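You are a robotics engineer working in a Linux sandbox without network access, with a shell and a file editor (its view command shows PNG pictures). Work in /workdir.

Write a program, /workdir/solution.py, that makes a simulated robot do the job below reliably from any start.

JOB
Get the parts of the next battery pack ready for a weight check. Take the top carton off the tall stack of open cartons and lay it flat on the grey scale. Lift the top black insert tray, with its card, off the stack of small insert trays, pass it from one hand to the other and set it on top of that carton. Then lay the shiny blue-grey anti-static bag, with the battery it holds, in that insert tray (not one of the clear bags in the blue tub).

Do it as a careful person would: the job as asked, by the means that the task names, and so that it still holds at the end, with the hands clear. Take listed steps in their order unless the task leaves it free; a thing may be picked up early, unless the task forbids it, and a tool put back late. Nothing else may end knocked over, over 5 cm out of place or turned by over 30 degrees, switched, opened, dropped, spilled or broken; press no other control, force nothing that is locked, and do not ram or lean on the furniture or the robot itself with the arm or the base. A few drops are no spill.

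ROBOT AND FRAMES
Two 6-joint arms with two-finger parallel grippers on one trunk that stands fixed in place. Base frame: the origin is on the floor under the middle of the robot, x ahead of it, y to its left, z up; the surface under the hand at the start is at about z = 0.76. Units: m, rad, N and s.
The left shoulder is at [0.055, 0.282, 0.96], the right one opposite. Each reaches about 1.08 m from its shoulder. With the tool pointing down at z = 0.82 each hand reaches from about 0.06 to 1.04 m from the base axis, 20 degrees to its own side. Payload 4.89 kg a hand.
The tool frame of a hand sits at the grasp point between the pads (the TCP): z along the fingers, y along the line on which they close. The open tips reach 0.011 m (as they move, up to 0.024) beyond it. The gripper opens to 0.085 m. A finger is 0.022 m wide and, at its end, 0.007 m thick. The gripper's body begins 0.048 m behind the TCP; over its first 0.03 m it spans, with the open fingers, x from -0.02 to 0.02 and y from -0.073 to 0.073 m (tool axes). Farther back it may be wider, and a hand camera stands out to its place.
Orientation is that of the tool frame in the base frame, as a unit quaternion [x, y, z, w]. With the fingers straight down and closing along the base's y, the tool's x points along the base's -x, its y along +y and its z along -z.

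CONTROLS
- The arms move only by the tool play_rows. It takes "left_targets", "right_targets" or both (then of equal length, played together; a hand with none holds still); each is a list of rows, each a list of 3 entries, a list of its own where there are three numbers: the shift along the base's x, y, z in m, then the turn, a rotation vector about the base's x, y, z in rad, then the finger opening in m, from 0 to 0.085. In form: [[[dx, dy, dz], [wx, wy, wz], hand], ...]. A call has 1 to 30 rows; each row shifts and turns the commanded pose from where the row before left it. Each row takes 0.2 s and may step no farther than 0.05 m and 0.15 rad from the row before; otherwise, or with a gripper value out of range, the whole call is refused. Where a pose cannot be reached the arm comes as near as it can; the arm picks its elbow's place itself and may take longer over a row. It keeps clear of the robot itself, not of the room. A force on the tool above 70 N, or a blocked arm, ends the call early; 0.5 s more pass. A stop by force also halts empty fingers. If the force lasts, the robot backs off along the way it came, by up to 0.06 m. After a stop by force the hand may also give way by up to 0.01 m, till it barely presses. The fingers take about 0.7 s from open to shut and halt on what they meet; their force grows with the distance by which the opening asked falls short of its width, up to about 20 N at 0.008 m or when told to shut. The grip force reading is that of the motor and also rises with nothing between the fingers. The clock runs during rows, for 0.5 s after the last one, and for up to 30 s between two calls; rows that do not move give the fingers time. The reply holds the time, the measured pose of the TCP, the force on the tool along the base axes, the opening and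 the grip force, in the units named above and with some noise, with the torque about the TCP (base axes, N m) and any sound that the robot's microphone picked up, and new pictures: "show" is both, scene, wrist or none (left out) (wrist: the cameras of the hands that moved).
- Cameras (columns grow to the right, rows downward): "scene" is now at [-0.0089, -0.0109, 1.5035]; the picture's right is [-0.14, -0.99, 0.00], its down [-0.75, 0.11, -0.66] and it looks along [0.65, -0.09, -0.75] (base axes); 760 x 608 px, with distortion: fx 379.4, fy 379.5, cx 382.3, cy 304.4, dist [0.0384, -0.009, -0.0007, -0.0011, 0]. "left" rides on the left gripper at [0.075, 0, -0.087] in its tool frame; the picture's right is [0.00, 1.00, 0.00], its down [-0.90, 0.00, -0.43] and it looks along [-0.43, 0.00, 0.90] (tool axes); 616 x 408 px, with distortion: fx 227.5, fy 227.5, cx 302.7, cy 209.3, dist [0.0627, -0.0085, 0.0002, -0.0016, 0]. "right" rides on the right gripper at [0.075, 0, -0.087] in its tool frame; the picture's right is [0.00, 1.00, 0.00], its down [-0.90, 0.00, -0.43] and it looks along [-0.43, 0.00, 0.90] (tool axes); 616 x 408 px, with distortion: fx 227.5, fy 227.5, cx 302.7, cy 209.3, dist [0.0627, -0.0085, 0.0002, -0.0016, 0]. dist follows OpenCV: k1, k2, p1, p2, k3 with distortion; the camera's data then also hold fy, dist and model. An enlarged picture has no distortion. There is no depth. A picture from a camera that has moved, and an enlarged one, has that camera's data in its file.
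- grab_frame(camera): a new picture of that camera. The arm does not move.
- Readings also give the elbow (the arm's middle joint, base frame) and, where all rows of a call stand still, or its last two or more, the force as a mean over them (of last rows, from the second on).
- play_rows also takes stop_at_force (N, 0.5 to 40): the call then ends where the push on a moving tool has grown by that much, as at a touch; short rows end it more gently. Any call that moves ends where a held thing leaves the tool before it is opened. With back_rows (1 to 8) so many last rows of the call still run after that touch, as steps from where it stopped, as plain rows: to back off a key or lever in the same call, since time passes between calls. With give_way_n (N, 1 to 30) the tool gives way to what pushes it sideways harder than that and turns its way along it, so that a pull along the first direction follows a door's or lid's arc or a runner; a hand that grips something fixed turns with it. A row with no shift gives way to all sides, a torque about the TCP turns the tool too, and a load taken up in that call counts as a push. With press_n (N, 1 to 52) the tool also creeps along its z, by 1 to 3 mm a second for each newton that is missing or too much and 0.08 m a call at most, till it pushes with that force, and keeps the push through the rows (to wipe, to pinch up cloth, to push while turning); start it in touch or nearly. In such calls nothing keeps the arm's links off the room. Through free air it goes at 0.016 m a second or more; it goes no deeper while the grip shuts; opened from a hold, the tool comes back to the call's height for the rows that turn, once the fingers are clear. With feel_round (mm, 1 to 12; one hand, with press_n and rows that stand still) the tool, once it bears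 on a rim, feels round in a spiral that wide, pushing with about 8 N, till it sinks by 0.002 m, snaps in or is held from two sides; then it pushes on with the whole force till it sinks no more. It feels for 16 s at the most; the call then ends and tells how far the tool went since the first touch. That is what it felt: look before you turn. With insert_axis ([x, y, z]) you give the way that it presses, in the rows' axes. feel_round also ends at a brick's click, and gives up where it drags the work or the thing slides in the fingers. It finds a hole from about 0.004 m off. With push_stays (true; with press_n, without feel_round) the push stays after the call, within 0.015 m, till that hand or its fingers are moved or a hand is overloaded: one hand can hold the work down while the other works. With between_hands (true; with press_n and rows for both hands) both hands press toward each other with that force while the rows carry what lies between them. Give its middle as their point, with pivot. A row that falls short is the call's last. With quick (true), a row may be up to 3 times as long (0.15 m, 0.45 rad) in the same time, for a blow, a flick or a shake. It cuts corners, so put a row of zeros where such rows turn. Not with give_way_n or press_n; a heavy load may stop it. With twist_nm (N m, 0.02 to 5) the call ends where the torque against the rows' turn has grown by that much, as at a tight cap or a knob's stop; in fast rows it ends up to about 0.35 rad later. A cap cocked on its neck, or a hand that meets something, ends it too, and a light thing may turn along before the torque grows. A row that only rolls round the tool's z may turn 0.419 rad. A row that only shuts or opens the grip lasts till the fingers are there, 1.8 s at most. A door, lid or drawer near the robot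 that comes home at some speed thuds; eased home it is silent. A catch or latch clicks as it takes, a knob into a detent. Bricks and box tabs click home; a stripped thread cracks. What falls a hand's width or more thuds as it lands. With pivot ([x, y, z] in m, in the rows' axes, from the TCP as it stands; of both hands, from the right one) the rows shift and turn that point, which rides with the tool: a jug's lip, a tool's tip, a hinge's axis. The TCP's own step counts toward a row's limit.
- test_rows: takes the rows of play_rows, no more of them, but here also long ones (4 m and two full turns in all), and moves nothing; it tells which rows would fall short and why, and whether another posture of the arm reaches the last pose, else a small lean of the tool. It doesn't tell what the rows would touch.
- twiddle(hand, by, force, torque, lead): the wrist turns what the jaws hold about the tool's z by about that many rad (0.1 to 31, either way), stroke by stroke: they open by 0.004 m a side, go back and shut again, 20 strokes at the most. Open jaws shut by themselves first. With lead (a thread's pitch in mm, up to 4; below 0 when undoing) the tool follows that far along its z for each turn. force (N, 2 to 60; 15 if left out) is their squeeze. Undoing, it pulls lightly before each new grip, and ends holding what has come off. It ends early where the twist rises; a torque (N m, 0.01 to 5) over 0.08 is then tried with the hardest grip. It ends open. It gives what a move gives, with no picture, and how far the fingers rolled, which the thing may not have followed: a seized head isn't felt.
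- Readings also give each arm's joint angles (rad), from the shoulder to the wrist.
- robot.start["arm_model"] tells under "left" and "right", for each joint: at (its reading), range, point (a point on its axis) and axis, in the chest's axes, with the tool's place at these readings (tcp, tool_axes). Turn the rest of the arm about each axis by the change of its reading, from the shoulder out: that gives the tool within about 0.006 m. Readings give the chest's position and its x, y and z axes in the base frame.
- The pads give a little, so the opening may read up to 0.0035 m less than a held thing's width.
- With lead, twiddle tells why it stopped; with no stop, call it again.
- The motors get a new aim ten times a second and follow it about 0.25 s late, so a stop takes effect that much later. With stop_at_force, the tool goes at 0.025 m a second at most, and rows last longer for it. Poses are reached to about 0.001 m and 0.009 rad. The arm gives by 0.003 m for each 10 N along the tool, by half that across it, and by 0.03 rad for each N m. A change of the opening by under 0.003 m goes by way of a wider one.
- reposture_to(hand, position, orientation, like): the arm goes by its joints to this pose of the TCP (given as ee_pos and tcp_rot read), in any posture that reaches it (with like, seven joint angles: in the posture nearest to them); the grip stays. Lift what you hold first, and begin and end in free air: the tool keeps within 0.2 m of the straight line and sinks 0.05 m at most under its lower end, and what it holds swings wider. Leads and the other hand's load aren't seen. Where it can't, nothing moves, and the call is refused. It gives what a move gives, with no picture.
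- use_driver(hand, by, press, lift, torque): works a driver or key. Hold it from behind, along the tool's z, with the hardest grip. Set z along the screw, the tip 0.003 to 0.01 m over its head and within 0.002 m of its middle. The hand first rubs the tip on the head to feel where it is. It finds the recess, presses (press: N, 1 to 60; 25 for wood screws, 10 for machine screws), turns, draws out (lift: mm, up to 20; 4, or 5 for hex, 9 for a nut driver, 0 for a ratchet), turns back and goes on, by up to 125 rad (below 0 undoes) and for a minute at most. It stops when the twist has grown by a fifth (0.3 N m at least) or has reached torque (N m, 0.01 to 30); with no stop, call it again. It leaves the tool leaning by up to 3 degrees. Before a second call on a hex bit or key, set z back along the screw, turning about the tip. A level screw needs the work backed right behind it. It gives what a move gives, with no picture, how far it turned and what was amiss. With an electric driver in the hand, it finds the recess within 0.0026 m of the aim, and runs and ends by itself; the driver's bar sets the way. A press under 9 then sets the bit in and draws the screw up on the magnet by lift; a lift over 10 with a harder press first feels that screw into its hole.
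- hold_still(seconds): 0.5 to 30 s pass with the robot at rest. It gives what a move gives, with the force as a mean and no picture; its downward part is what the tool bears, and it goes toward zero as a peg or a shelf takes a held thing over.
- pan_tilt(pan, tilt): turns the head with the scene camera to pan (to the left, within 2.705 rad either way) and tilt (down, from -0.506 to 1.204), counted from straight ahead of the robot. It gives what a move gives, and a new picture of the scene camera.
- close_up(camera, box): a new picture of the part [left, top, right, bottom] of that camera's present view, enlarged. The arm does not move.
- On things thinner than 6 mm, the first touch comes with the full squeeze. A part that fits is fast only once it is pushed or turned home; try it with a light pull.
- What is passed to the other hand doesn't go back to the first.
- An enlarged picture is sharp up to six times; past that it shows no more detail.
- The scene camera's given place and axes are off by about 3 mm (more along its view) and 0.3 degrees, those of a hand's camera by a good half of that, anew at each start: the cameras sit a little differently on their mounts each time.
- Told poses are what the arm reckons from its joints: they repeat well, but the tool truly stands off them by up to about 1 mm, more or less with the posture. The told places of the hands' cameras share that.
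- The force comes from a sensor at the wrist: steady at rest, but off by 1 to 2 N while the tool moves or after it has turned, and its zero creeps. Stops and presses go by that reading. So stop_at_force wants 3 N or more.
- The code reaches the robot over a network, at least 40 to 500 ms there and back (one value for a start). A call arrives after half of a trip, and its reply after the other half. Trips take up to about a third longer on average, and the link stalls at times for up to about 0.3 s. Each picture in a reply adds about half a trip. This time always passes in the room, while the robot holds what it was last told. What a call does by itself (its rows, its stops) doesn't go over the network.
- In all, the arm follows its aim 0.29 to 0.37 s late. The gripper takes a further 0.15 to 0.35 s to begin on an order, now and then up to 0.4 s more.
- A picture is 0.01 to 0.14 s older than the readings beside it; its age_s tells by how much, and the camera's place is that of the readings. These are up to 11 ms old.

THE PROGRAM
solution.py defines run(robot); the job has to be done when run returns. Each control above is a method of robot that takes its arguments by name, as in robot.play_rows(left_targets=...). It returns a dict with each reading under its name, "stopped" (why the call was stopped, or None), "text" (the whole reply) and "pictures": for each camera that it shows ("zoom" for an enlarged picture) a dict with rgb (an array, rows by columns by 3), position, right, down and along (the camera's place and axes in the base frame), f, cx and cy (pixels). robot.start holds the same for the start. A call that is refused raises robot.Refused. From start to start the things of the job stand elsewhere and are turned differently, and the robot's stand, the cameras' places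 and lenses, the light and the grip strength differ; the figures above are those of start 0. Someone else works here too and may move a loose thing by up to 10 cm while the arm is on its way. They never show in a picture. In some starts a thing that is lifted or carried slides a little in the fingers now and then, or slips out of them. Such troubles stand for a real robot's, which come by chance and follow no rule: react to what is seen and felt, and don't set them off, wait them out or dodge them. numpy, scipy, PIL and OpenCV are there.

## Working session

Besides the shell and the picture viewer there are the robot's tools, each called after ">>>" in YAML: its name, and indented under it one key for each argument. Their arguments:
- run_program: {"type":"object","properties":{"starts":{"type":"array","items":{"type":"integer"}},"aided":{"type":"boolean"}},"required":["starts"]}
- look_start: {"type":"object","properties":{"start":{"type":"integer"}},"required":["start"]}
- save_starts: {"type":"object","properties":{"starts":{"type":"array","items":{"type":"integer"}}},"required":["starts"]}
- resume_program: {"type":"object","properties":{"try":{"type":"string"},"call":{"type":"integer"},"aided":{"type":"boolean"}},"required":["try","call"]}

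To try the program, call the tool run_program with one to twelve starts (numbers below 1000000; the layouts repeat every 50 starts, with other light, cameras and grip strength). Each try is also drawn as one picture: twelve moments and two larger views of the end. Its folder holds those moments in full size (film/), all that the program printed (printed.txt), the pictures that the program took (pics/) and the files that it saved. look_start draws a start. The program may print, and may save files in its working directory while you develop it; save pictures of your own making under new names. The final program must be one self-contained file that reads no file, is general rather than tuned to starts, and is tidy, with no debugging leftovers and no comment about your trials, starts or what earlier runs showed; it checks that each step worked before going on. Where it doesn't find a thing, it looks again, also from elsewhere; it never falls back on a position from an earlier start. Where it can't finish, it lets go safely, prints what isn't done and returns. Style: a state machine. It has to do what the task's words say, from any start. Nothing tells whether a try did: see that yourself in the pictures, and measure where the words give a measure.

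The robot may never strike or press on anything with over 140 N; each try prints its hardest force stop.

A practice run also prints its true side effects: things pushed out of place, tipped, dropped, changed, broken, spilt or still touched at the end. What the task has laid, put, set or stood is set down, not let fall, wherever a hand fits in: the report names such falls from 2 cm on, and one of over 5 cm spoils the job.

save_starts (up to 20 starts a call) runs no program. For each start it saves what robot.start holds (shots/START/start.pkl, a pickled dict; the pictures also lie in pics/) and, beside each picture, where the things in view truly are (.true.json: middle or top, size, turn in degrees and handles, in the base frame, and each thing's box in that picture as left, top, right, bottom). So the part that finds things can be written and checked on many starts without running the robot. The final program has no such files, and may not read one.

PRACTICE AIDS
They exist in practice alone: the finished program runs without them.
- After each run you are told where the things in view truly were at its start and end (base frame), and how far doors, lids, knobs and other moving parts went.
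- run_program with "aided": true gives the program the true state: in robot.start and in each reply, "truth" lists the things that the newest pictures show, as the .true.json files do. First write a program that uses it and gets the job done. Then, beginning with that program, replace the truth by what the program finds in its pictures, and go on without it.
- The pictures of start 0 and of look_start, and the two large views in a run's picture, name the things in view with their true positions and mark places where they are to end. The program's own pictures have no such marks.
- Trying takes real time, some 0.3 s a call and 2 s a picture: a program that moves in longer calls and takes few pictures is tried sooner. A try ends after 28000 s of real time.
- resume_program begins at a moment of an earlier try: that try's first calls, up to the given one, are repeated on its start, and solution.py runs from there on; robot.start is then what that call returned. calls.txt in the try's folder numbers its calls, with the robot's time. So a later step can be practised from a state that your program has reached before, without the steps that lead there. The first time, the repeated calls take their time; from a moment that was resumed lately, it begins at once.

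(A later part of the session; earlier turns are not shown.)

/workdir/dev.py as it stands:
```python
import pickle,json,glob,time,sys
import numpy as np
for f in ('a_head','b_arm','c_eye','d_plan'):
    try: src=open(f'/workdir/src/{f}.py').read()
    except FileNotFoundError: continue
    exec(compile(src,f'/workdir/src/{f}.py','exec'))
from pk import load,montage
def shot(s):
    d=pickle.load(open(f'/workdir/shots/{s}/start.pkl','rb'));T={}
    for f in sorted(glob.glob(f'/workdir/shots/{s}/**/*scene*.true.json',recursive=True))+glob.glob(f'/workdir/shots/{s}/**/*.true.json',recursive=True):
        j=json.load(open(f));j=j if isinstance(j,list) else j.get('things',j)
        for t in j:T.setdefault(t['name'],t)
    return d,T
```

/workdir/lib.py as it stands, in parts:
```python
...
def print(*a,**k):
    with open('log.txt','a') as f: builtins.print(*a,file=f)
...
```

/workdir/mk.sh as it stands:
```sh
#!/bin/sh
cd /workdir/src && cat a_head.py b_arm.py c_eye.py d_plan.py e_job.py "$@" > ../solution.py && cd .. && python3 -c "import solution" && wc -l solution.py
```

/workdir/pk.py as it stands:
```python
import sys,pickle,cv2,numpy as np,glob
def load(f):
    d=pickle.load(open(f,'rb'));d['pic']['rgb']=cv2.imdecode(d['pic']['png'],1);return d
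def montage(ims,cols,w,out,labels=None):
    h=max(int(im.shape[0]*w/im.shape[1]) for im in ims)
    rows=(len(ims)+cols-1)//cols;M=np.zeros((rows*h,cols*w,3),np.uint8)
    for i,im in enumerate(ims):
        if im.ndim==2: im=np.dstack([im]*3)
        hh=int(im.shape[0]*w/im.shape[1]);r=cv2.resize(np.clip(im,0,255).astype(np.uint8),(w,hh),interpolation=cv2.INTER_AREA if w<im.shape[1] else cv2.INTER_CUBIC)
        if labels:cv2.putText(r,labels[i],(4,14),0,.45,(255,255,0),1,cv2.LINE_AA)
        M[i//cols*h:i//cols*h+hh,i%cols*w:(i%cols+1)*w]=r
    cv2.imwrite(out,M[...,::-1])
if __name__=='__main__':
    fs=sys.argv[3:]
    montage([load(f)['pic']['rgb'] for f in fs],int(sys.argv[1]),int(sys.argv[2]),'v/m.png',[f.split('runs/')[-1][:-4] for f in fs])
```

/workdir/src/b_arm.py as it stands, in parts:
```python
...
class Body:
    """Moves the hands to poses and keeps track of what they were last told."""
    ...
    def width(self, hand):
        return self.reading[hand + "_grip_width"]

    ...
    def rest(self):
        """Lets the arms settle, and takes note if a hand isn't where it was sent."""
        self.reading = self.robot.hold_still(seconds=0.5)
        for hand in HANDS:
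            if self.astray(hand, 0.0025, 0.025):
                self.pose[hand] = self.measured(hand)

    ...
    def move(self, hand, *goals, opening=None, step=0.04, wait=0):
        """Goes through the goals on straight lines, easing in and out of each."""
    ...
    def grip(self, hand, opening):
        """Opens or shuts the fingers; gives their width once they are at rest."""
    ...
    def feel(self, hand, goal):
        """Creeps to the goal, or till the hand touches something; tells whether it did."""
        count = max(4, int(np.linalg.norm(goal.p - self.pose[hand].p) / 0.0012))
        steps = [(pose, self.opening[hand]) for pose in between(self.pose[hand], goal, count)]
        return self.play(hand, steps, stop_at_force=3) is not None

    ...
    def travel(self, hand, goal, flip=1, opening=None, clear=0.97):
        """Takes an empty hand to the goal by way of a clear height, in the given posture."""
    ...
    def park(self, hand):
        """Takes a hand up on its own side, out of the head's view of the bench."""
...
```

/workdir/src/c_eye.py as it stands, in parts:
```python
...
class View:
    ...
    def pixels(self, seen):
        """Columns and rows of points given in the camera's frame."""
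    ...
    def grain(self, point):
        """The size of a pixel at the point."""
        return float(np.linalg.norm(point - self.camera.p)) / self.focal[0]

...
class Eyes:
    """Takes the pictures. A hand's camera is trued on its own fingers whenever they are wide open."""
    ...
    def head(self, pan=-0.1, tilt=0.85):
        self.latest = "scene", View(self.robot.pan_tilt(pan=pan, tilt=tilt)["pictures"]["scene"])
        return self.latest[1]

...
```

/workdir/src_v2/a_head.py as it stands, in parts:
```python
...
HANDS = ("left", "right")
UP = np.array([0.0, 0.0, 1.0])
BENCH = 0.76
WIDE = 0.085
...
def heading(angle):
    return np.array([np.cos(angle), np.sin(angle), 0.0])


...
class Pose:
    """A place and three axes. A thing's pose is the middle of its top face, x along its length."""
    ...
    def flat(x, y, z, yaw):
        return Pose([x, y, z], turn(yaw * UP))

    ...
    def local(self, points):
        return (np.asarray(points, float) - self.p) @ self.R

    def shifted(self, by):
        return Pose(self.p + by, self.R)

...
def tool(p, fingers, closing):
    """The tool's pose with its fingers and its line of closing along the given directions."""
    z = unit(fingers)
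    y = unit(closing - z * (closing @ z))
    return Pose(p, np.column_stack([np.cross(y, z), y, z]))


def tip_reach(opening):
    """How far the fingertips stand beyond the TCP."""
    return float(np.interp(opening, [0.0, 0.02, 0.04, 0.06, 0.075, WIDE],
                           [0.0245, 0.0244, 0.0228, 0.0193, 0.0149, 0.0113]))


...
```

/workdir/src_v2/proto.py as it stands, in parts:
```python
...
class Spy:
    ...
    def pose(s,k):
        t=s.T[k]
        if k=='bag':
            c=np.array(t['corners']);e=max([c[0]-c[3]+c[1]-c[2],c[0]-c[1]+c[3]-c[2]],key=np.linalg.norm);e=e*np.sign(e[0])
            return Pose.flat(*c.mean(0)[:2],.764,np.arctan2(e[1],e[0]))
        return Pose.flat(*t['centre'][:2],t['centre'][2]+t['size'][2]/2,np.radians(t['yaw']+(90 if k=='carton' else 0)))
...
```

View /workdir/v/m.png

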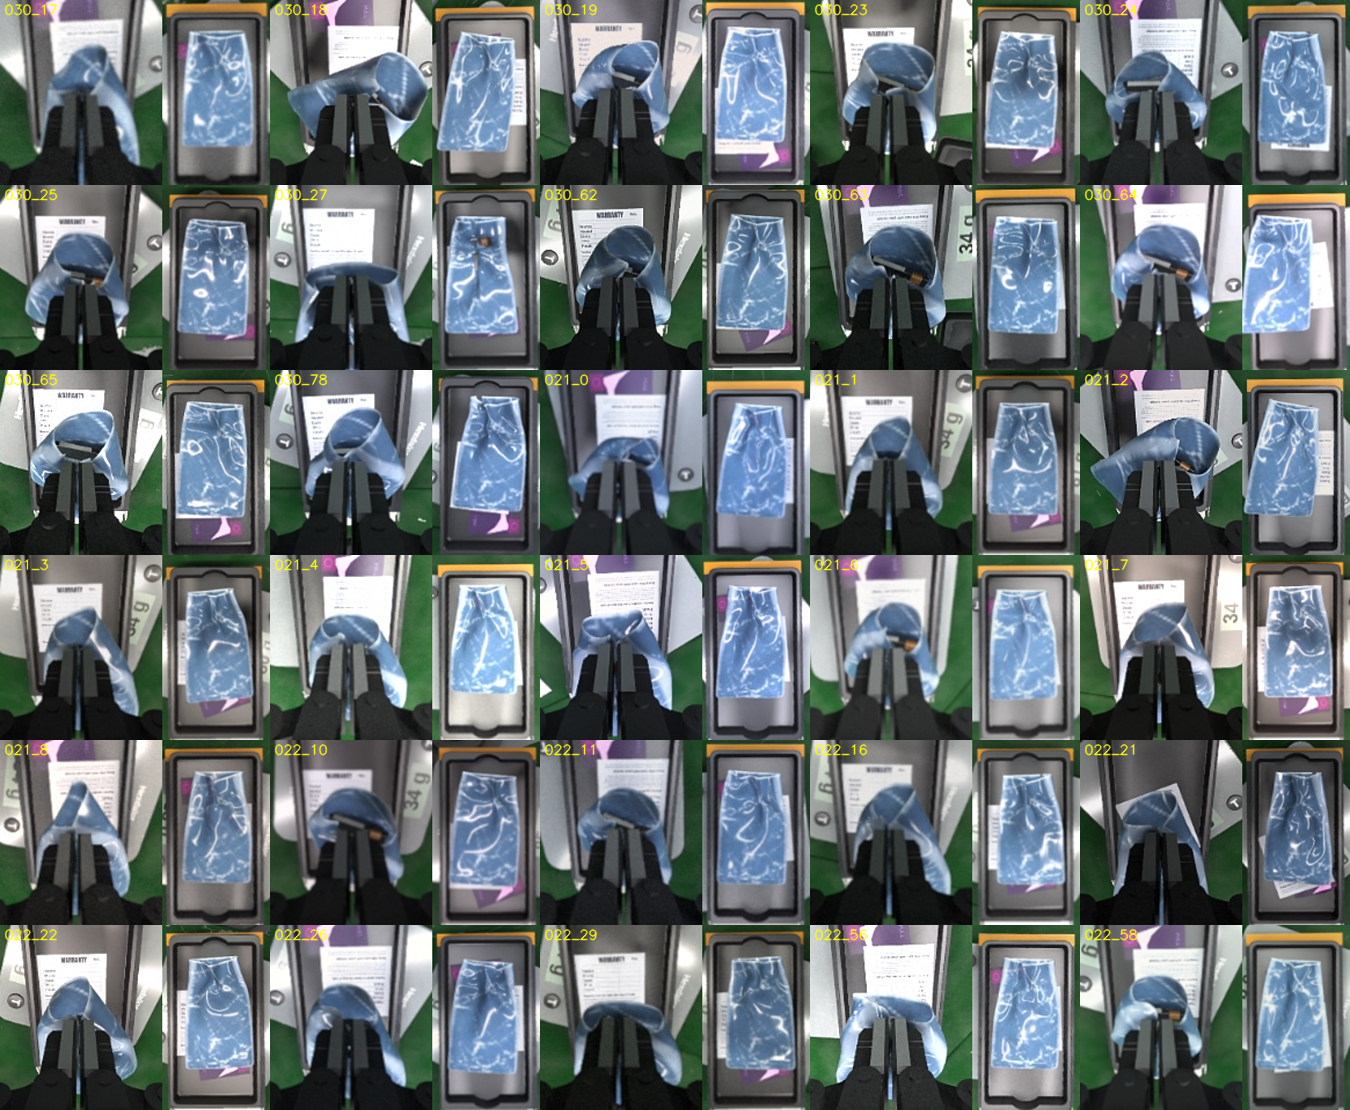

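```bash
cd /workdir && cat src/x3.py | head -60; cat runs/018_start11/printed.txt | head -30; python3 rs.py take_bag 030_start27 030_start64 030_start23
```

```text
KEY={0.4526:16,0.4505:29,0.502:11,0.5238:20,0.4768:22}
def quiet(robot,b):
    for h in HANDS:
        try:b.park(h);b.move(h,tool(b.pose[h].p+[0,0,.3],[1,0,.9],heading(np.pi/2)))
        except Exception as e:log(e)
    robot.pan_tilt(pan=2.5,tilt=-.4)
def run(robot):
    r=Spy(robot);b=Body(r)
    mode=EXP[KEY[robot.start['left_ee_pos'][0]]]
    b.park('left');b.park('right');sc=r.pan_tilt(pan=-.1,tilt=.85)['pictures']['scene']
    g=r.pose('bag').turned(np.pi*UP);a=g.R[:,0];n=-g.R[:,1]
    M=np.array([-.2,-.05,0])
    def zoom(P,tag,half=.12):
        r.tag=tag;d=P-sc['position'];z=d@sc['along'];u=sc['cx']+sc['f']*(d@sc['right'])/z;v=sc['cy']+sc['f']*(d@sc['down'])/z
        k=half*sc['f']/z;rep=r.close_up(camera='scene',box=[int(u-k),int(v-.8*k),int(u+k),int(v+.8*k)])
        for t in rep['truth']:
            if 'bag' in t['name'] or 'battery' in t['name'] and 'carton' not in t['name']:log('T',tag,t['name'],t['centre'],t.get('top_z'),t.get('tilt'),b.width('right'),b.squeeze('right'))
    def pic(tag):
        r.tag=tag;rep=r.grab_frame(camera='right')
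        for t in rep['truth']:
            if 'battery' in t['name'] and 'carton' not in t['name'] and t['centre'][1]>-.2 and t['centre'][0]<.9:log('T',tag,t['name'],t['centre'],t.get('yaw'),t.get('tilt'))
    def close(G,ws,press=.0015,floor=0):
        for w in ws:
            P=G.at_height(BENCH+tip_reach(max(w,floor))-press)
            b.play('right',[(b.pose['right'],w)]+[(q,w) for q in between(b.pose['right'],P,2)])
        return P
    def land(G,w,press=-.0007):
        G=G.at_height(BENCH+tip_reach(w)-press)
        b.travel('right',G.shifted(.025*UP),opening=w,clear=.9);b.move('right',G,step=.008);return G
    def hang(P):
        pic('grip');zoom(g.p,'grip')
        b.move('right',P.shifted(.04*UP),step=.008);zoom(g.p+.03*UP,'half')
        b.move('right',P.shifted(.14*UP-.03*a),step=.012);zoom(g.p+.08*UP,'up')
        Q=P.shifted(M)
        b.move('right',Q.shifted(.14*UP-.09*a),step=.02)
        b.move('right',*[Q.shifted((.11*np.sin(t)+.002)*UP-.1*(1-np.cos(t))*a) for t in(1.3,.9,.45,0)],step=.012)
        b.grip('right',.05);return Q
    w,off,side,extra=mode
    b.travel('left',tool(g.p+[-.06,.14,.09],[0,-1,-.9],np.array([1.,0,0])),opening=WIDE) if 0 else None
    for k in range(3):
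        g=r.pose('bag').turned(np.pi*UP);a=g.R[:,0];n=-g.R[:,1];M=np.array([[-.17,.02,0],[.13,.06,0],[-.13,-.04,0]][k])
        G=tool(g.at([off,side,0]),-UP,n).at_height(BENCH+tip_reach(w)+.006)
        try:
            b.travel('right',G.shifted(.02*UP),opening=w,clear=.85);b.move('right',G,step=.01)
            z=b.touch_down('right',.012);b.move('right',b.pose['right'].shifted(extra*UP));b.grip('right',0);P=b.pose['right']
            f=b.reading['right_wrist_force'][2]
            b.move('right',P.shifted(.12*UP-.015*a),step=.012);f-=b.reading['right_wrist_force'][2]
            if k==0:pic('up')
            Q=P.shifted(M);b.move('right',Q.shifted(.12*UP-.015*a).turned(-1.2*UP),step=.025);zoom(g.p+M+.08*UP,'up')
            t=r.T['bag'];low=np.array(t['corners'])[:,2].min()-.88
            b.move('right',Q.shifted(.12*UP-.015*a),step=.025)
            wd=b.width('right'),b.squeeze('right')
            b.move('right',Q.shifted(.07*UP-.015*a),Q.shifted(.006*UP),step=.012);b.grip('right',.04)
            b.move('right',b.pose['right'].shifted(.06*UP),step=.015);b.move('right',tool(g.at([-.03,0,.1])+M,-UP,n),opening=WIDE);pic('end')
            e=r.pose('bag').turned(np.pi*UP)
            log('R',k,'touch %.4f press %.1f'%(z,f),wd,'hang %.3f'%low,'dev',(g.shifted(M).local(e.p)*1000).round()[:2],'yaw %.0f'%np.degrees(wrap(e.yaw-g.yaw)),r.T['bag']['centre'][2],r.T['bag']['top_z'])
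        except Setback as e:log('SETBACK',e)
    quiet(robot,b)
030_start27 168.9 95 168.9 s play_rows
030_start64 177.6 114 177.6 s play_rows
030_start23 170.5 94 170.5 s play_rows
```

```bash
cd /workdir && cat > src/x5.py <<'E'

def run(robot):
    b=Body(robot);e=Eyes(b);H='right';out=open('log.txt','w');n=[0]
    def log(*a):print(*a,file=out,flush=True)
    def bag():
        t=[t for t in robot.grab_frame(camera=H)['truth'] if 'static' in t['name']][0];c=np.array(t['corners'])
        x=c[2:].mean(0)-c[:2].mean(0);x=x if x[0]<0 else -x
        return Pose.flat(*t['centre'][:2],BENCH,np.arctan2(x[1],x[0])),t
    def pic(tag):
        b.rest();rep=robot.close_up(camera=H,box=[183,129,423,329]);n[0]+=1
        cv2.imwrite('%02d_%s.png'%(n[0],tag),rep['pictures']['zoom']['rgb'][...,::-1])
        log(tag,'w',b.width(H),'F',b.reading[H+'_wrist_force'],[(t['name'][-7:],t['centre'],t.get('top_z')) for t in rep['truth'] if 'bag' in t['name']])
    def side(tag,pt):
        v=e.head();u=np.array(v.pixels(v.camera.local(pt)));a=np.array([.12,.1])/v.grain(pt);n[0]+=1
        rep=robot.close_up(camera='scene',box=np.r_[u-a,u+a].astype(int).tolist())
        cv2.imwrite('%02d_%s.png'%(n[0],tag),rep['pictures']['zoom']['rgb'][...,::-1])
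        log(tag,[(np.array(t['corners'])-b.pose[H].p).round(3).tolist() for t in rep['truth'] if 'static' in t['name']])
    g,t=bag();G=lambda off:g*Pose([off,0,0])*tool(tip_reach(0.)*UP,-UP,heading(-np.pi/2))
    for off in PROBE:
        b.travel(H,G(off).shifted(.014*UP),opening=0.,clear=.8);b.grip(H,0.);b.feel(H,G(off).shifted(-.004*UP))
        log('probe',off,round(b.pose[H].p[2]-G(off).p[2],4),b.reading[H+'_wrist_force'])
    for off,w,deeper in EXP:
        b.travel(H,G(off).shifted(.02*UP),opening=w,clear=.81);b.grip(H,w);f0=b.reading[H+'_wrist_force'][2];b.feel(H,G(off).shifted(-.008*UP))
        log('== touch',off,w,round(b.pose[H].p[2]-tip_reach(w)-BENCH,4),'f0',f0,b.reading[H+'_wrist_force'])
        if deeper:b.move(H,b.pose[H].shifted(-deeper*UP))
        b.grip(H,.016);pic('half');b.grip(H,0.);pic('shut');P=b.pose[H]
        b.move(H,P.shifted(.04*UP),P.shifted(.11*UP-.015*g.R[:,0]),step=.012);pic('up');side('side',P.p+.05*UP)
        b.move(H,P.shifted(.05*UP-.01*g.R[:,0]),P.shifted(.004*UP),step=.012);b.grip(H,.04);b.move(H,P.shifted(.05*UP),step=.012)
        b.move(H,G(0.).shifted(.05*UP),opening=WIDE);pic('end');g,t=bag()
    for h in HANDS:b.park(h)
    robot.pan_tilt(pan=2.5,tilt=-.4)
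E
echo "PROBE=(.06,.055,.05,.045,-.05,-.055,-.06);EXP=[(.038,.032,0),(.015,.032,0)]" > src/p.py; ./mk.sh p.py x5.py
cat > xv.py <<'E'
import sys,glob,cv2
from pk import montage
fs=[f for p in sys.argv[1:] for f in sorted(glob.glob(f'runs/{p}*/[0-9][0-9]_*.png'))]
montage([cv2.imread(f)[...,::-1] for f in fs],5,250,'v/m.png',[f[5:8]+' '+f.split('/')[-1][:-4] for f in fs])
for p in sys.argv[1:]:print(open(glob.glob(f'runs/{p}*/log.txt')[0]).read())
E
```

```text
1479 solution.py
```

>>> resume_program:
  try: "030_start27"
  call: 95
  aided: true

```text
start 27: the program ran to its end; ended at 292 s after 79 calls; force stops 0; side effects: none; picture: runs/031_start27/film.png
truly, at the start (base frame, m): battery carton middle [0.76, 0.302, 0.954], turned -90.0 degrees; check scale middle [0.483, -0.132, 0.769], turned -15.0 degrees; insert tray middle [0.877, -0.107, 0.807], turned -94.0 degrees; front filled anti-static bag middle [0.716, 0.031, 0.764]; insert top [0.877, -0.105, 0.803], turned -94.0 degrees; check scale tare button middle [0.517, -0.206, 0.779], slid to -0.0 (shut 0.0, open 0.002); battery carton middle [0.79, 0.325, 0.934], turned -88.0 degrees; battery carton middle [0.785, 0.309, 0.913], turned -90.0 degrees; battery carton middle [0.788, 0.321, 0.893], turned -97.0 degrees; battery carton middle [0.792, 0.325, 0.872], turned -101.0 degrees
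truly, at the end (base frame, m): battery carton middle [0.487, -0.135, 0.788], turned -85.0 degrees; check scale middle [0.483, -0.132, 0.769], turned -15.0 degrees; insert tray middle [0.483, -0.136, 0.805], turned -176.0 degrees; front filled anti-static bag middle [0.712, 0.033, 0.768]; insert top [0.485, -0.136, 0.801], turned -176.0 degrees
truly, parts that move: check scale tare button slides from 0 (shut) to 2 (open) mm: -0 at the start, -0 to -0 on the way, -0 at the end; tuck tongue turns from -20 (shut) to 90 (open) degrees: 75.4 at the start, 75.4 to 75.4 on the way, 75.4 at the end; tuck tongue turns from -20 (shut) to 90 (open) degrees: 78.8 at the start, 78.8 to 78.8 on the way, 78.8 at the end; dust flap turns from 0 (shut) to 150 (open) degrees: 90.6 at the start, 89.3 to 90.6 on the way, 89.3 at the end; tuck tongue turns from -20 (shut) to 90 (open) degrees: 75.4 at the start, 75.4 to 75.4 on the way, 75.4 at the end; tuck tongue turns from -20 (shut) to 90 (open) degrees: 75.4 at the start, 75.4 to 75.4 on the way, 75.4 at the end; tuck tongue turns from -20 (shut) to 90 (open) degrees: 75.4 at the start, 75.4 to 75.4 on the way, 75.4 at the end; dust flap turns from 0 (shut) to 150 (open) degrees: 90.6 at the start, 90.6 to 90.6 on the way, 90.6 at the end
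```

```bash
cd /workdir && python3 xv.py 031
```

```text
probe 0.06 0.0002 [-0.5, 0.0, 0.7]
probe 0.055 0.0001 [-0.1, -0.1, 0.8]
probe 0.05 0.0013 [0.1, -0.5, 0.5]
probe 0.045 0.003 [0.0, 0.1, 1.0]
probe -0.05 0.0047 [0.2, 0.0, 0.4]
probe -0.055 0.0046 [-0.1, -0.2, -0.4]
probe -0.06 0.0047 [0.0, -0.1, 0.2]
== touch 0.038 0.032 0.0038 f0 -0.2 [-0.4, -0.1, 1.0]
half w 0.0153 F [-0.1, 1.5, 2.7] [('tic bag', [0.716, 0.029, 0.764], 0.773)]
shut w 0.0015 F [0.5, 0.6, 3.7] [('tic bag', [0.715, 0.028, 0.765], 0.774)]
up w 0.0015 F [0.0, 0.0, -0.9] [('tic bag', [0.717, 0.033, 0.849], 0.888)]
side [[[0.086, 0.038, -0.065], [-0.037, 0.017, -0.036], [-0.037, -0.011, -0.031], [0.073, -0.032, -0.085]]]
end w 0.0853 F [-0.1, -0.2, 0.2] [('tic bag', [0.713, 0.027, 0.766], 0.777)]
== touch 0.015 0.032 0.0051 f0 0.1 [-0.5, 0.0, 0.9]
half w 0.0144 F [1.4, -0.3, 2.6] [('tic bag', [0.714, 0.027, 0.765], 0.778)]
shut w 0.0015 F [0.6, -1.8, 4.1] [('tic bag', [0.713, 0.026, 0.767], 0.783)]
up w 0.0015 F [0.1, -0.3, -0.9] [('tic bag', [0.728, 0.027, 0.868], 0.89)]
side [[[0.077, 0.028, -0.021], [-0.039, 0.024, -0.02], [-0.046, -0.014, -0.029], [0.069, -0.037, -0.029]]]
end w 0.0853 F [-0.1, -0.2, -0.1] [('tic bag', [0.712, 0.033, 0.768], 0.785)]
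```

View /workdir/v/m.png

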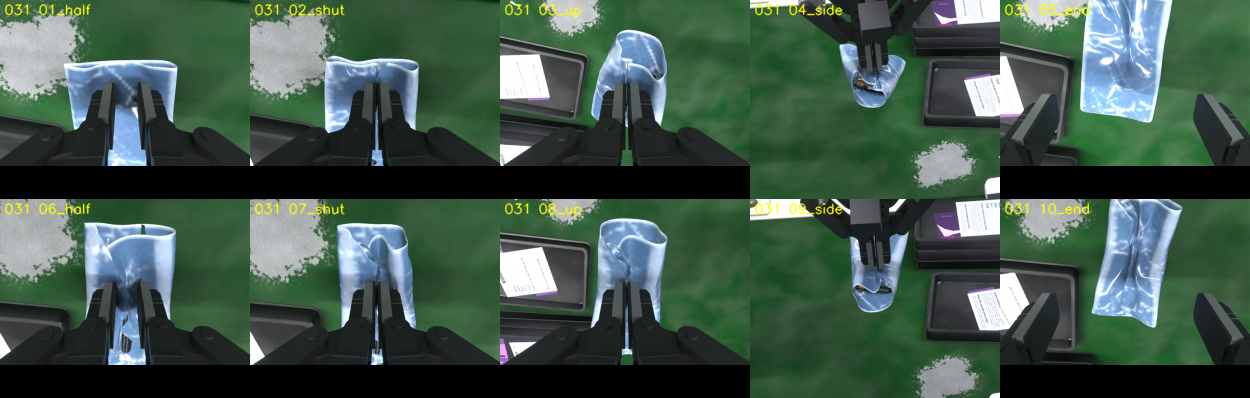

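```bash
cd /workdir && sed -i 's/b.move(H,G(0.).shifted(.05\*UP),opening=WIDE);pic(.end.)/b.move(H,G(0.).shifted(.1*UP),opening=WIDE);pic("end",-55)/; s/def pic(tag):/def pic(tag,dv=0):/; s/box=\[183,129,423,329\]/box=[183,129+dv,423,329+dv]/' src/x5.py && echo "PROBE=();EXP=[(.022,.028,0),(.022,.028,0),(.022,.028,0)]" > src/p.py; ./mk.sh p.py x5.py
```

```text
1479 solution.py
```

>>> resume_program:
  try: "030_start27"
  call: 95
  aided: true

```text
start 27: the program ran to its end; ended at 271 s after 71 calls; force stops 0; side effects: none; picture: runs/032_start27/film.png
truly, at the start (base frame, m): battery carton middle [0.76, 0.302, 0.954], turned -90.0 degrees; check scale middle [0.483, -0.132, 0.769], turned -15.0 degrees; insert tray middle [0.877, -0.107, 0.807], turned -94.0 degrees; front filled anti-static bag middle [0.716, 0.031, 0.764]; insert top [0.877, -0.105, 0.803], turned -94.0 degrees; check scale tare button middle [0.517, -0.206, 0.779], slid to -0.0 (shut 0.0, open 0.002); battery carton middle [0.79, 0.325, 0.934], turned -88.0 degrees; battery carton middle [0.785, 0.309, 0.913], turned -90.0 degrees; battery carton middle [0.788, 0.321, 0.893], turned -97.0 degrees; battery carton middle [0.792, 0.325, 0.872], turned -101.0 degrees
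truly, at the end (base frame, m): front filled anti-static bag middle [0.716, 0.031, 0.763]
truly, parts that move: check scale tare button slides from 0 (shut) to 2 (open) mm: -0 at the start, -0 to -0 on the way, -0 at the end; tuck tongue turns from -20 (shut) to 90 (open) degrees: 75.4 at the start, 75.4 to 75.4 on the way, 75.4 at the end; carton lid turns from 0 (shut) to 175 (open) degrees: 82.3 at the start, 82.3 to 82.3 on the way, 82.3 at the end
```

```bash
cd /workdir && echo "PROBE=();EXP=[(.022,.033,0),(.022,.033,0)]" > src/p.py; ./mk.sh p.py x5.py
```

```text
1479 solution.py
```

>>> resume_program:
  try: "030_start27"
  call: 95
  aided: true

```text
start 27: the program ran to its end; ended at 244 s after 51 calls; force stops 0; side effects: none; picture: runs/033_start27/film.png
truly, at the start (base frame, m): battery carton middle [0.76, 0.302, 0.954], turned -90.0 degrees; check scale middle [0.483, -0.132, 0.769], turned -15.0 degrees; insert tray middle [0.877, -0.107, 0.807], turned -94.0 degrees; front filled anti-static bag middle [0.716, 0.031, 0.764]; insert top [0.877, -0.105, 0.803], turned -94.0 degrees; check scale tare button middle [0.517, -0.206, 0.779], slid to -0.0 (shut 0.0, open 0.002); battery carton middle [0.79, 0.325, 0.934], turned -88.0 degrees; battery carton middle [0.785, 0.309, 0.913], turned -90.0 degrees; battery carton middle [0.788, 0.321, 0.893], turned -97.0 degrees; battery carton middle [0.792, 0.325, 0.872], turned -101.0 degrees
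truly, at the end (base frame, m): front filled anti-static bag middle [0.713, 0.032, 0.767]
truly, parts that move: check scale tare button slides from 0 (shut) to 2 (open) mm: -0 at the start, -0 to -0 on the way, -0 at the end; tuck tongue turns from -20 (shut) to 90 (open) degrees: 75.4 at the start, 75.4 to 75.4 on the way, 75.4 at the end; carton lid turns from 0 (shut) to 175 (open) degrees: 82.3 at the start, 82.3 to 82.3 on the way, 82.3 at the end; dust flap turns from 0 (shut) to 150 (open) degrees: 89.3 at the start, 89.3 to 89.3 on the way, 89.3 at the end
```

```bash
cd /workdir && python3 xv.py 032 033
```

```text
== touch 0.022 0.028 0.0051 f0 -1.2 [-0.1, 0.1, 0.4]
half w 0.0148 F [-0.1, 0.8, 2.2] [('tic bag', [0.716, 0.03, 0.763], 0.768)]
shut w 0.0 F [0.0, 0.5, 1.6] [('tic bag', [0.716, 0.031, 0.763], 0.768)]
up w 0.0 F [-0.4, 0.0, -0.4] [('tic bag', [0.716, 0.031, 0.764], 0.77)]
side [[[0.074, -0.03, -0.136], [0.066, 0.045, -0.138], [-0.058, 0.032, -0.136], [-0.05, -0.043, -0.138]]]
end w 0.0848 F [-0.6, 0.1, -0.4] [('tic bag', [0.716, 0.031, 0.764], 0.77)]
== touch 0.022 0.028 0.0051 f0 -0.4 [0.3, -0.2, 1.0]
half w 0.0153 F [0.6, 0.5, 2.8] [('tic bag', [0.716, 0.031, 0.763], 0.768)]
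shut w 0.0 F [0.3, -0.4, 2.4] [('tic bag', [0.716, 0.031, 0.763], 0.769)]
up w 0.0 F [0.3, -0.2, -0.3] [('tic bag', [0.716, 0.031, 0.763], 0.769)]
side [[[0.075, -0.03, -0.136], [0.067, 0.045, -0.138], [-0.057, 0.032, -0.136], [-0.049, -0.043, -0.138]]]
end w 0.0848 F [0.3, 0.3, -0.3] [('tic bag', [0.716, 0.031, 0.763], 0.769)]
== touch 0.022 0.028 0.0051 f0 0.4 [0.6, -0.1, 0.0]
half w 0.0155 F [0.4, 0.2, 1.2] [('tic bag', [0.716, 0.031, 0.763], 0.768)]
shut w 0.0 F [0.1, -0.3, 1.7] [('tic bag', [0.716, 0.031, 0.763], 0.768)]
up w 0.0 F [0.2, -0.2, -0.1] [('tic bag', [0.716, 0.031, 0.763], 0.769)]
side [[[0.075, -0.031, -0.136], [0.067, 0.044, -0.138], [-0.057, 0.031, -0.136], [-0.049, -0.044, -0.138]]]
end w 0.0853 F [0.5, -0.3, -0.4] [('tic bag', [0.716, 0.031, 0.763], 0.769)]

== touch 0.022 0.033 0.005 f0 -1.2 [-0.2, -0.3, 0.9]
half w 0.0153 F [0.6, -0.1, 2.3] [('tic bag', [0.716, 0.031, 0.764], 0.777)]
shut w 0.0015 F [1.9, 0.4, 2.2] [('tic bag', [0.715, 0.032, 0.765], 0.779)]
up w 0.0015 F [-0.4, -0.1, -1.0] [('tic bag', [0.73, 0.033, 0.857], 0.885)]
side [[[0.081, -0.03, -0.028], [0.079, 0.043, -0.037], [-0.04, 0.014, -0.063], [-0.038, -0.019, -0.059]]]
end w 0.0853 F [-0.4, 0.1, 0.1] [('tic bag', [0.714, 0.032, 0.767], 0.785)]
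== touch 0.022 0.033 0.0052 f0 -0.1 [-0.2, 0.5, 0.8]
half w 0.0153 F [-0.1, -0.1, 2.7] [('tic bag', [0.714, 0.032, 0.765], 0.779)]
shut w 0.0015 F [1.2, -0.3, 2.3] [('tic bag', [0.714, 0.032, 0.765], 0.779)]
up w 0.0015 F [0.0, 0.4, -0.4] [('tic bag', [0.729, 0.033, 0.858], 0.886)]
side [[[0.082, -0.033, -0.029], [0.083, 0.04, -0.04], [-0.037, 0.014, -0.064], [-0.036, -0.021, -0.061]]]
end w 0.0853 F [0.1, 0.2, -0.2] [('tic bag', [0.713, 0.032, 0.767], 0.786)]
```

View /workdir/v/m.png

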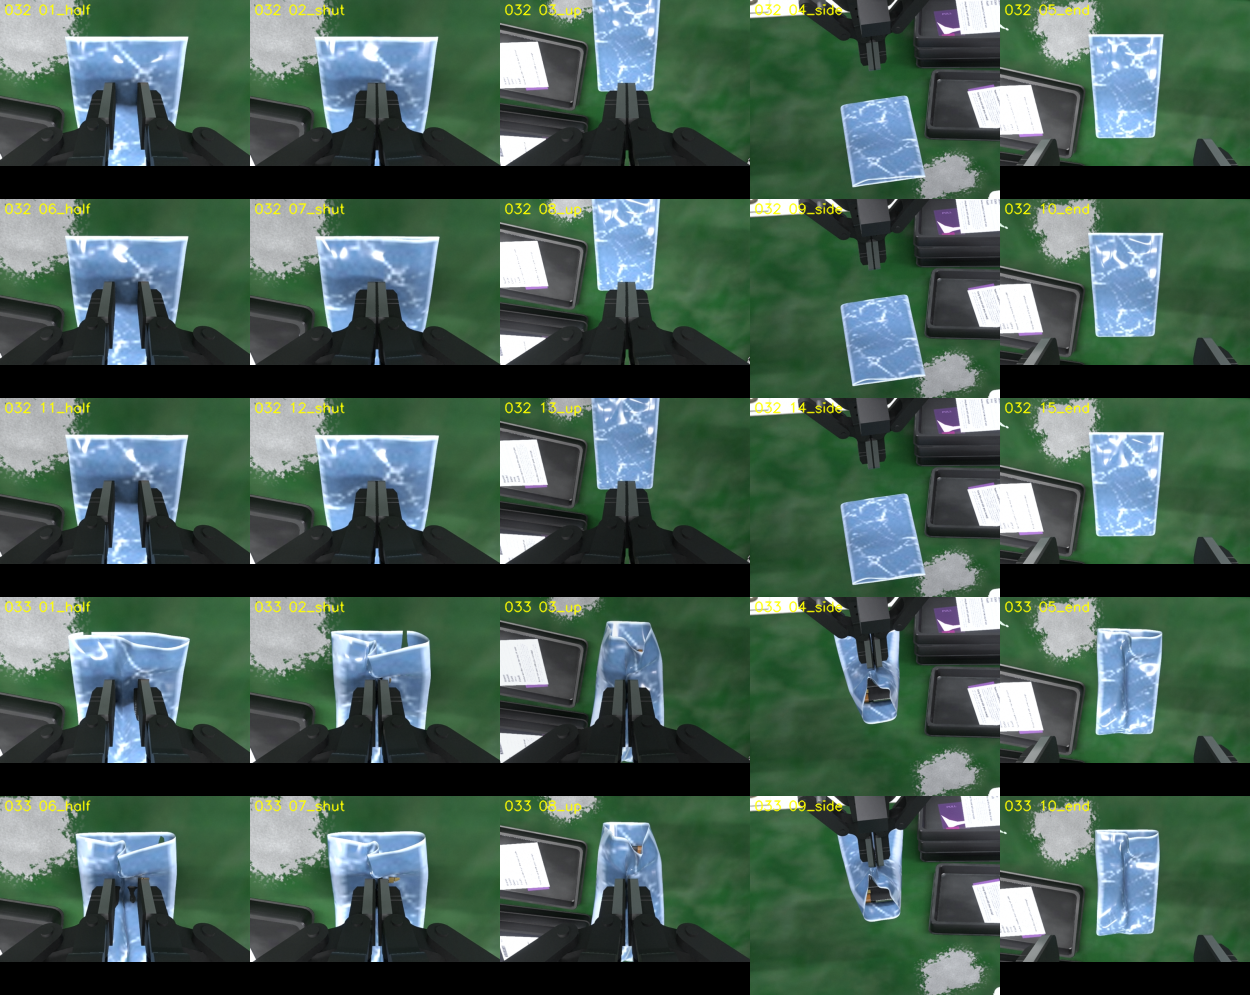

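```bash
cd /workdir && python3 - <<'E'
s=open('src/x5.py').read()
i=s.index("    for off,w,deeper in EXP:");j=s.index("    for h in HANDS:b.park")
s=s[:i]+'''    for k,(off,w,deeper) in enumerate(EXP):
        b.travel(H,G(off).shifted(.01*UP),opening=w,clear=.80);b.grip(H,w);f0=b.reading[H+'_wrist_force'][2];b.feel(H,G(off).shifted(-.008*UP))
        log('== touch',off,w,round(b.pose[H].p[2]-tip_reach(w)-BENCH,4),'f0',f0,b.reading[H+'_wrist_force'])
        if deeper:b.move(H,b.pose[H].shifted(-deeper*UP))
        b.grip(H,w-.02);pic('half')
        if k<len(EXP)-1:b.grip(H,w);b.move(H,b.pose[H].shifted(.01*UP),step=.005);continue
        b.grip(H,0.);pic('shut');P=b.pose[H]
        b.move(H,P.shifted(.04*UP),P.shifted(.11*UP-.015*g.R[:,0]),step=.012);pic('up');side('side',P.p+.05*UP)
        b.move(H,P.shifted(.05*UP-.01*g.R[:,0]),P.shifted(.004*UP),step=.012);b.grip(H,.04);b.move(H,P.shifted(.05*UP),step=.012)
        b.move(H,G(0.).shifted(.1*UP),opening=WIDE);pic("end",-55)
'''+s[j:]
open('src/x6.py','w').write(s)
E
echo "PROBE=();EXP=[(.053,.044,0),(.053,.044,.0008),(.053,.044,.0016),(.053,.05,.001),(.053,.05,.002),(.053,.05,.003)]" > src/p.py; ./mk.sh p.py x6.py
```

```text
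1481 solution.py
```

>>> resume_program:
  try: "030_start27"
  call: 95
  aided: true

```text
start 27: the program ran to its end; ended at 288 s after 78 calls; force stops 0; side effects: none; picture: runs/034_start27/film.png
truly, at the start (base frame, m): battery carton middle [0.76, 0.302, 0.954], turned -90.0 degrees; check scale middle [0.483, -0.132, 0.769], turned -15.0 degrees; insert tray middle [0.877, -0.107, 0.807], turned -94.0 degrees; front filled anti-static bag middle [0.716, 0.031, 0.764]; insert top [0.877, -0.105, 0.803], turned -94.0 degrees; check scale tare button middle [0.517, -0.206, 0.779], slid to -0.0 (shut 0.0, open 0.002); battery carton middle [0.79, 0.325, 0.934], turned -88.0 degrees; battery carton middle [0.785, 0.309, 0.913], turned -90.0 degrees; battery carton middle [0.788, 0.321, 0.893], turned -97.0 degrees; battery carton middle [0.792, 0.325, 0.872], turned -101.0 degrees
truly, at the end (base frame, m): front filled anti-static bag middle [0.713, 0.026, 0.768]
truly, parts that move: check scale tare button slides from 0 (shut) to 2 (open) mm: -0 at the start, -0 to -0 on the way, -0 at the end; tuck tongue turns from -20 (shut) to 90 (open) degrees: 75.4 at the start, 75.4 to 75.4 on the way, 75.4 at the end; carton lid turns from 0 (shut) to 175 (open) degrees: 82.3 at the start, 82.3 to 82.3 on the way, 82.3 at the end; dust flap turns from 0 (shut) to 150 (open) degrees: 89.3 at the start, 89.3 to 89.3 on the way, 89.3 at the end
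```

```bash
cd /workdir && echo "PROBE=();EXP=[(.053,.05,.003),(.053,.05,.002),(.053,.05,.001),(.053,.05,0),(.053,.044,0),(.053,.044,0)]" > src/p.py; ./mk.sh p.py x6.py
```

```text
1481 solution.py
```

>>> resume_program:
  try: "030_start27"
  call: 95
  aided: true

```text
start 27: the program ran to its end; ended at 286 s after 76 calls; force stops 0; side effects: none; picture: runs/035_start27/film.png
truly, at the start (base frame, m): battery carton middle [0.76, 0.302, 0.954], turned -90.0 degrees; check scale middle [0.483, -0.132, 0.769], turned -15.0 degrees; insert tray middle [0.877, -0.107, 0.807], turned -94.0 degrees; front filled anti-static bag middle [0.716, 0.031, 0.764]; insert top [0.877, -0.105, 0.803], turned -94.0 degrees; check scale tare button middle [0.517, -0.206, 0.779], slid to -0.0 (shut 0.0, open 0.002); battery carton middle [0.79, 0.325, 0.934], turned -88.0 degrees; battery carton middle [0.785, 0.309, 0.913], turned -90.0 degrees; battery carton middle [0.788, 0.321, 0.893], turned -97.0 degrees; battery carton middle [0.792, 0.325, 0.872], turned -101.0 degrees
truly, at the end (base frame, m): front filled anti-static bag middle [0.713, 0.03, 0.766]
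truly, parts that move: check scale tare button slides from 0 (shut) to 2 (open) mm: -0 at the start, -0 to -0 on the way, -0 at the end; tuck tongue turns from -20 (shut) to 90 (open) degrees: 75.4 at the start, 75.4 to 75.4 on the way, 75.4 at the end; carton lid turns from 0 (shut) to 175 (open) degrees: 82.3 at the start, 82.3 to 82.3 on the way, 82.3 at the end; dust flap turns from 0 (shut) to 150 (open) degrees: 89.3 at the start, 89.3 to 89.3 on the way, 89.3 at the end
```

```bash
cd /workdir && python3 xv.py 034 035 | cut -c1-100
```

```text
== touch 0.053 0.044 0.0007 f0 -1.2 [-0.4, 0.1, 0.5]
half w 0.022 F [0.3, -0.4, 4.6] [('tic bag', [0.716, 0.03, 0.765], 0.777)]
== touch 0.053 0.044 0.0005 f0 0.1 [-0.1, -0.2, 0.4]
half w 0.0244 F [0.8, 0.3, 5.7] [('tic bag', [0.716, 0.03, 0.765], 0.777)]
== touch 0.053 0.044 0.0006 f0 -0.1 [-0.3, 0.3, 0.5]
half w 0.0228 F [1.6, 1.4, 5.7] [('tic bag', [0.715, 0.03, 0.765], 0.778)]
== touch 0.053 0.05 0.0005 f0 -0.5 [0.3, -0.2, 0.8]
half w 0.0288 F [1.3, 1.4, 8.4] [('tic bag', [0.715, 0.029, 0.765], 0.778)]
== touch 0.053 0.05 0.0005 f0 0.4 [0.2, -0.3, 0.7]
half w 0.03 F [-1.3, 0.5, 8.1] [('tic bag', [0.715, 0.03, 0.765], 0.778)]
== touch 0.053 0.05 0.0005 f0 0.0 [0.2, -0.2, 0.9]
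half w 0.0295 F [0.1, 0.5, 11.8] [('tic bag', [0.715, 0.03, 0.765], 0.78)]
shut w 0.0043 F [2.1, -1.3, 11.2] [('tic bag', [0.713, 0.029, 0.769], 0.786)]
up w 0.0015 F [0.4, 0.0, -0.3] [('tic bag', [0.72, 0.026, 0.845], 0.889)]
side [[[0.098, 0.033, -0.074], [-0.011, 0.008, -0.025], [-0.013, -0.009, -0.028], [0.09, -0.043, -0.
end w 0.0853 F [0.0, 0.0, 0.1] [('tic bag', [0.713, 0.026, 0.768], 0.788)]

== touch 0.053 0.05 0.0006 f0 -1.2 [-0.4, 0.1, 0.4]
half w 0.0295 F [0.3, -0.2, 9.7] [('tic bag', [0.716, 0.031, 0.764], 0.775)]
== touch 0.053 0.05 0.0006 f0 0.2 [-0.2, -0.3, 0.0]
half w 0.0288 F [0.9, 1.0, 7.8] [('tic bag', [0.716, 0.031, 0.764], 0.775)]
== touch 0.053 0.05 0.0006 f0 -0.4 [0.0, -0.1, 0.5]
half w 0.0293 F [1.6, 0.5, 6.8] [('tic bag', [0.715, 0.031, 0.764], 0.776)]
== touch 0.053 0.05 0.0005 f0 -0.3 [0.1, -0.1, 0.7]
half w 0.028 F [0.2, -0.5, 6.0] [('tic bag', [0.715, 0.031, 0.765], 0.777)]
== touch 0.053 0.044 0.0005 f0 0.2 [0.1, -0.2, 0.6]
half w 0.0244 F [-0.3, -0.6, 4.0] [('tic bag', [0.716, 0.03, 0.765], 0.778)]
== touch 0.053 0.044 0.0005 f0 -0.2 [-0.3, -0.2, 1.0]
half w 0.0239 F [1.3, 0.8, 4.0] [('tic bag', [0.715, 0.029, 0.766], 0.779)]
shut w 0.0043 F [0.3, -1.6, 4.5] [('tic bag', [0.715, 0.031, 0.767], 0.782)]
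up w 0.0015 F [-0.4, 0.2, -0.8] [('tic bag', [0.713, 0.032, 0.839], 0.885)]
side [[[0.08, -0.032, -0.095], [0.078, 0.044, -0.094], [-0.025, 0.004, -0.034], [-0.016, -0.008, -0.
end w 0.0848 F [-0.2, -0.3, -0.1] [('tic bag', [0.713, 0.03, 0.766], 0.783)]
```

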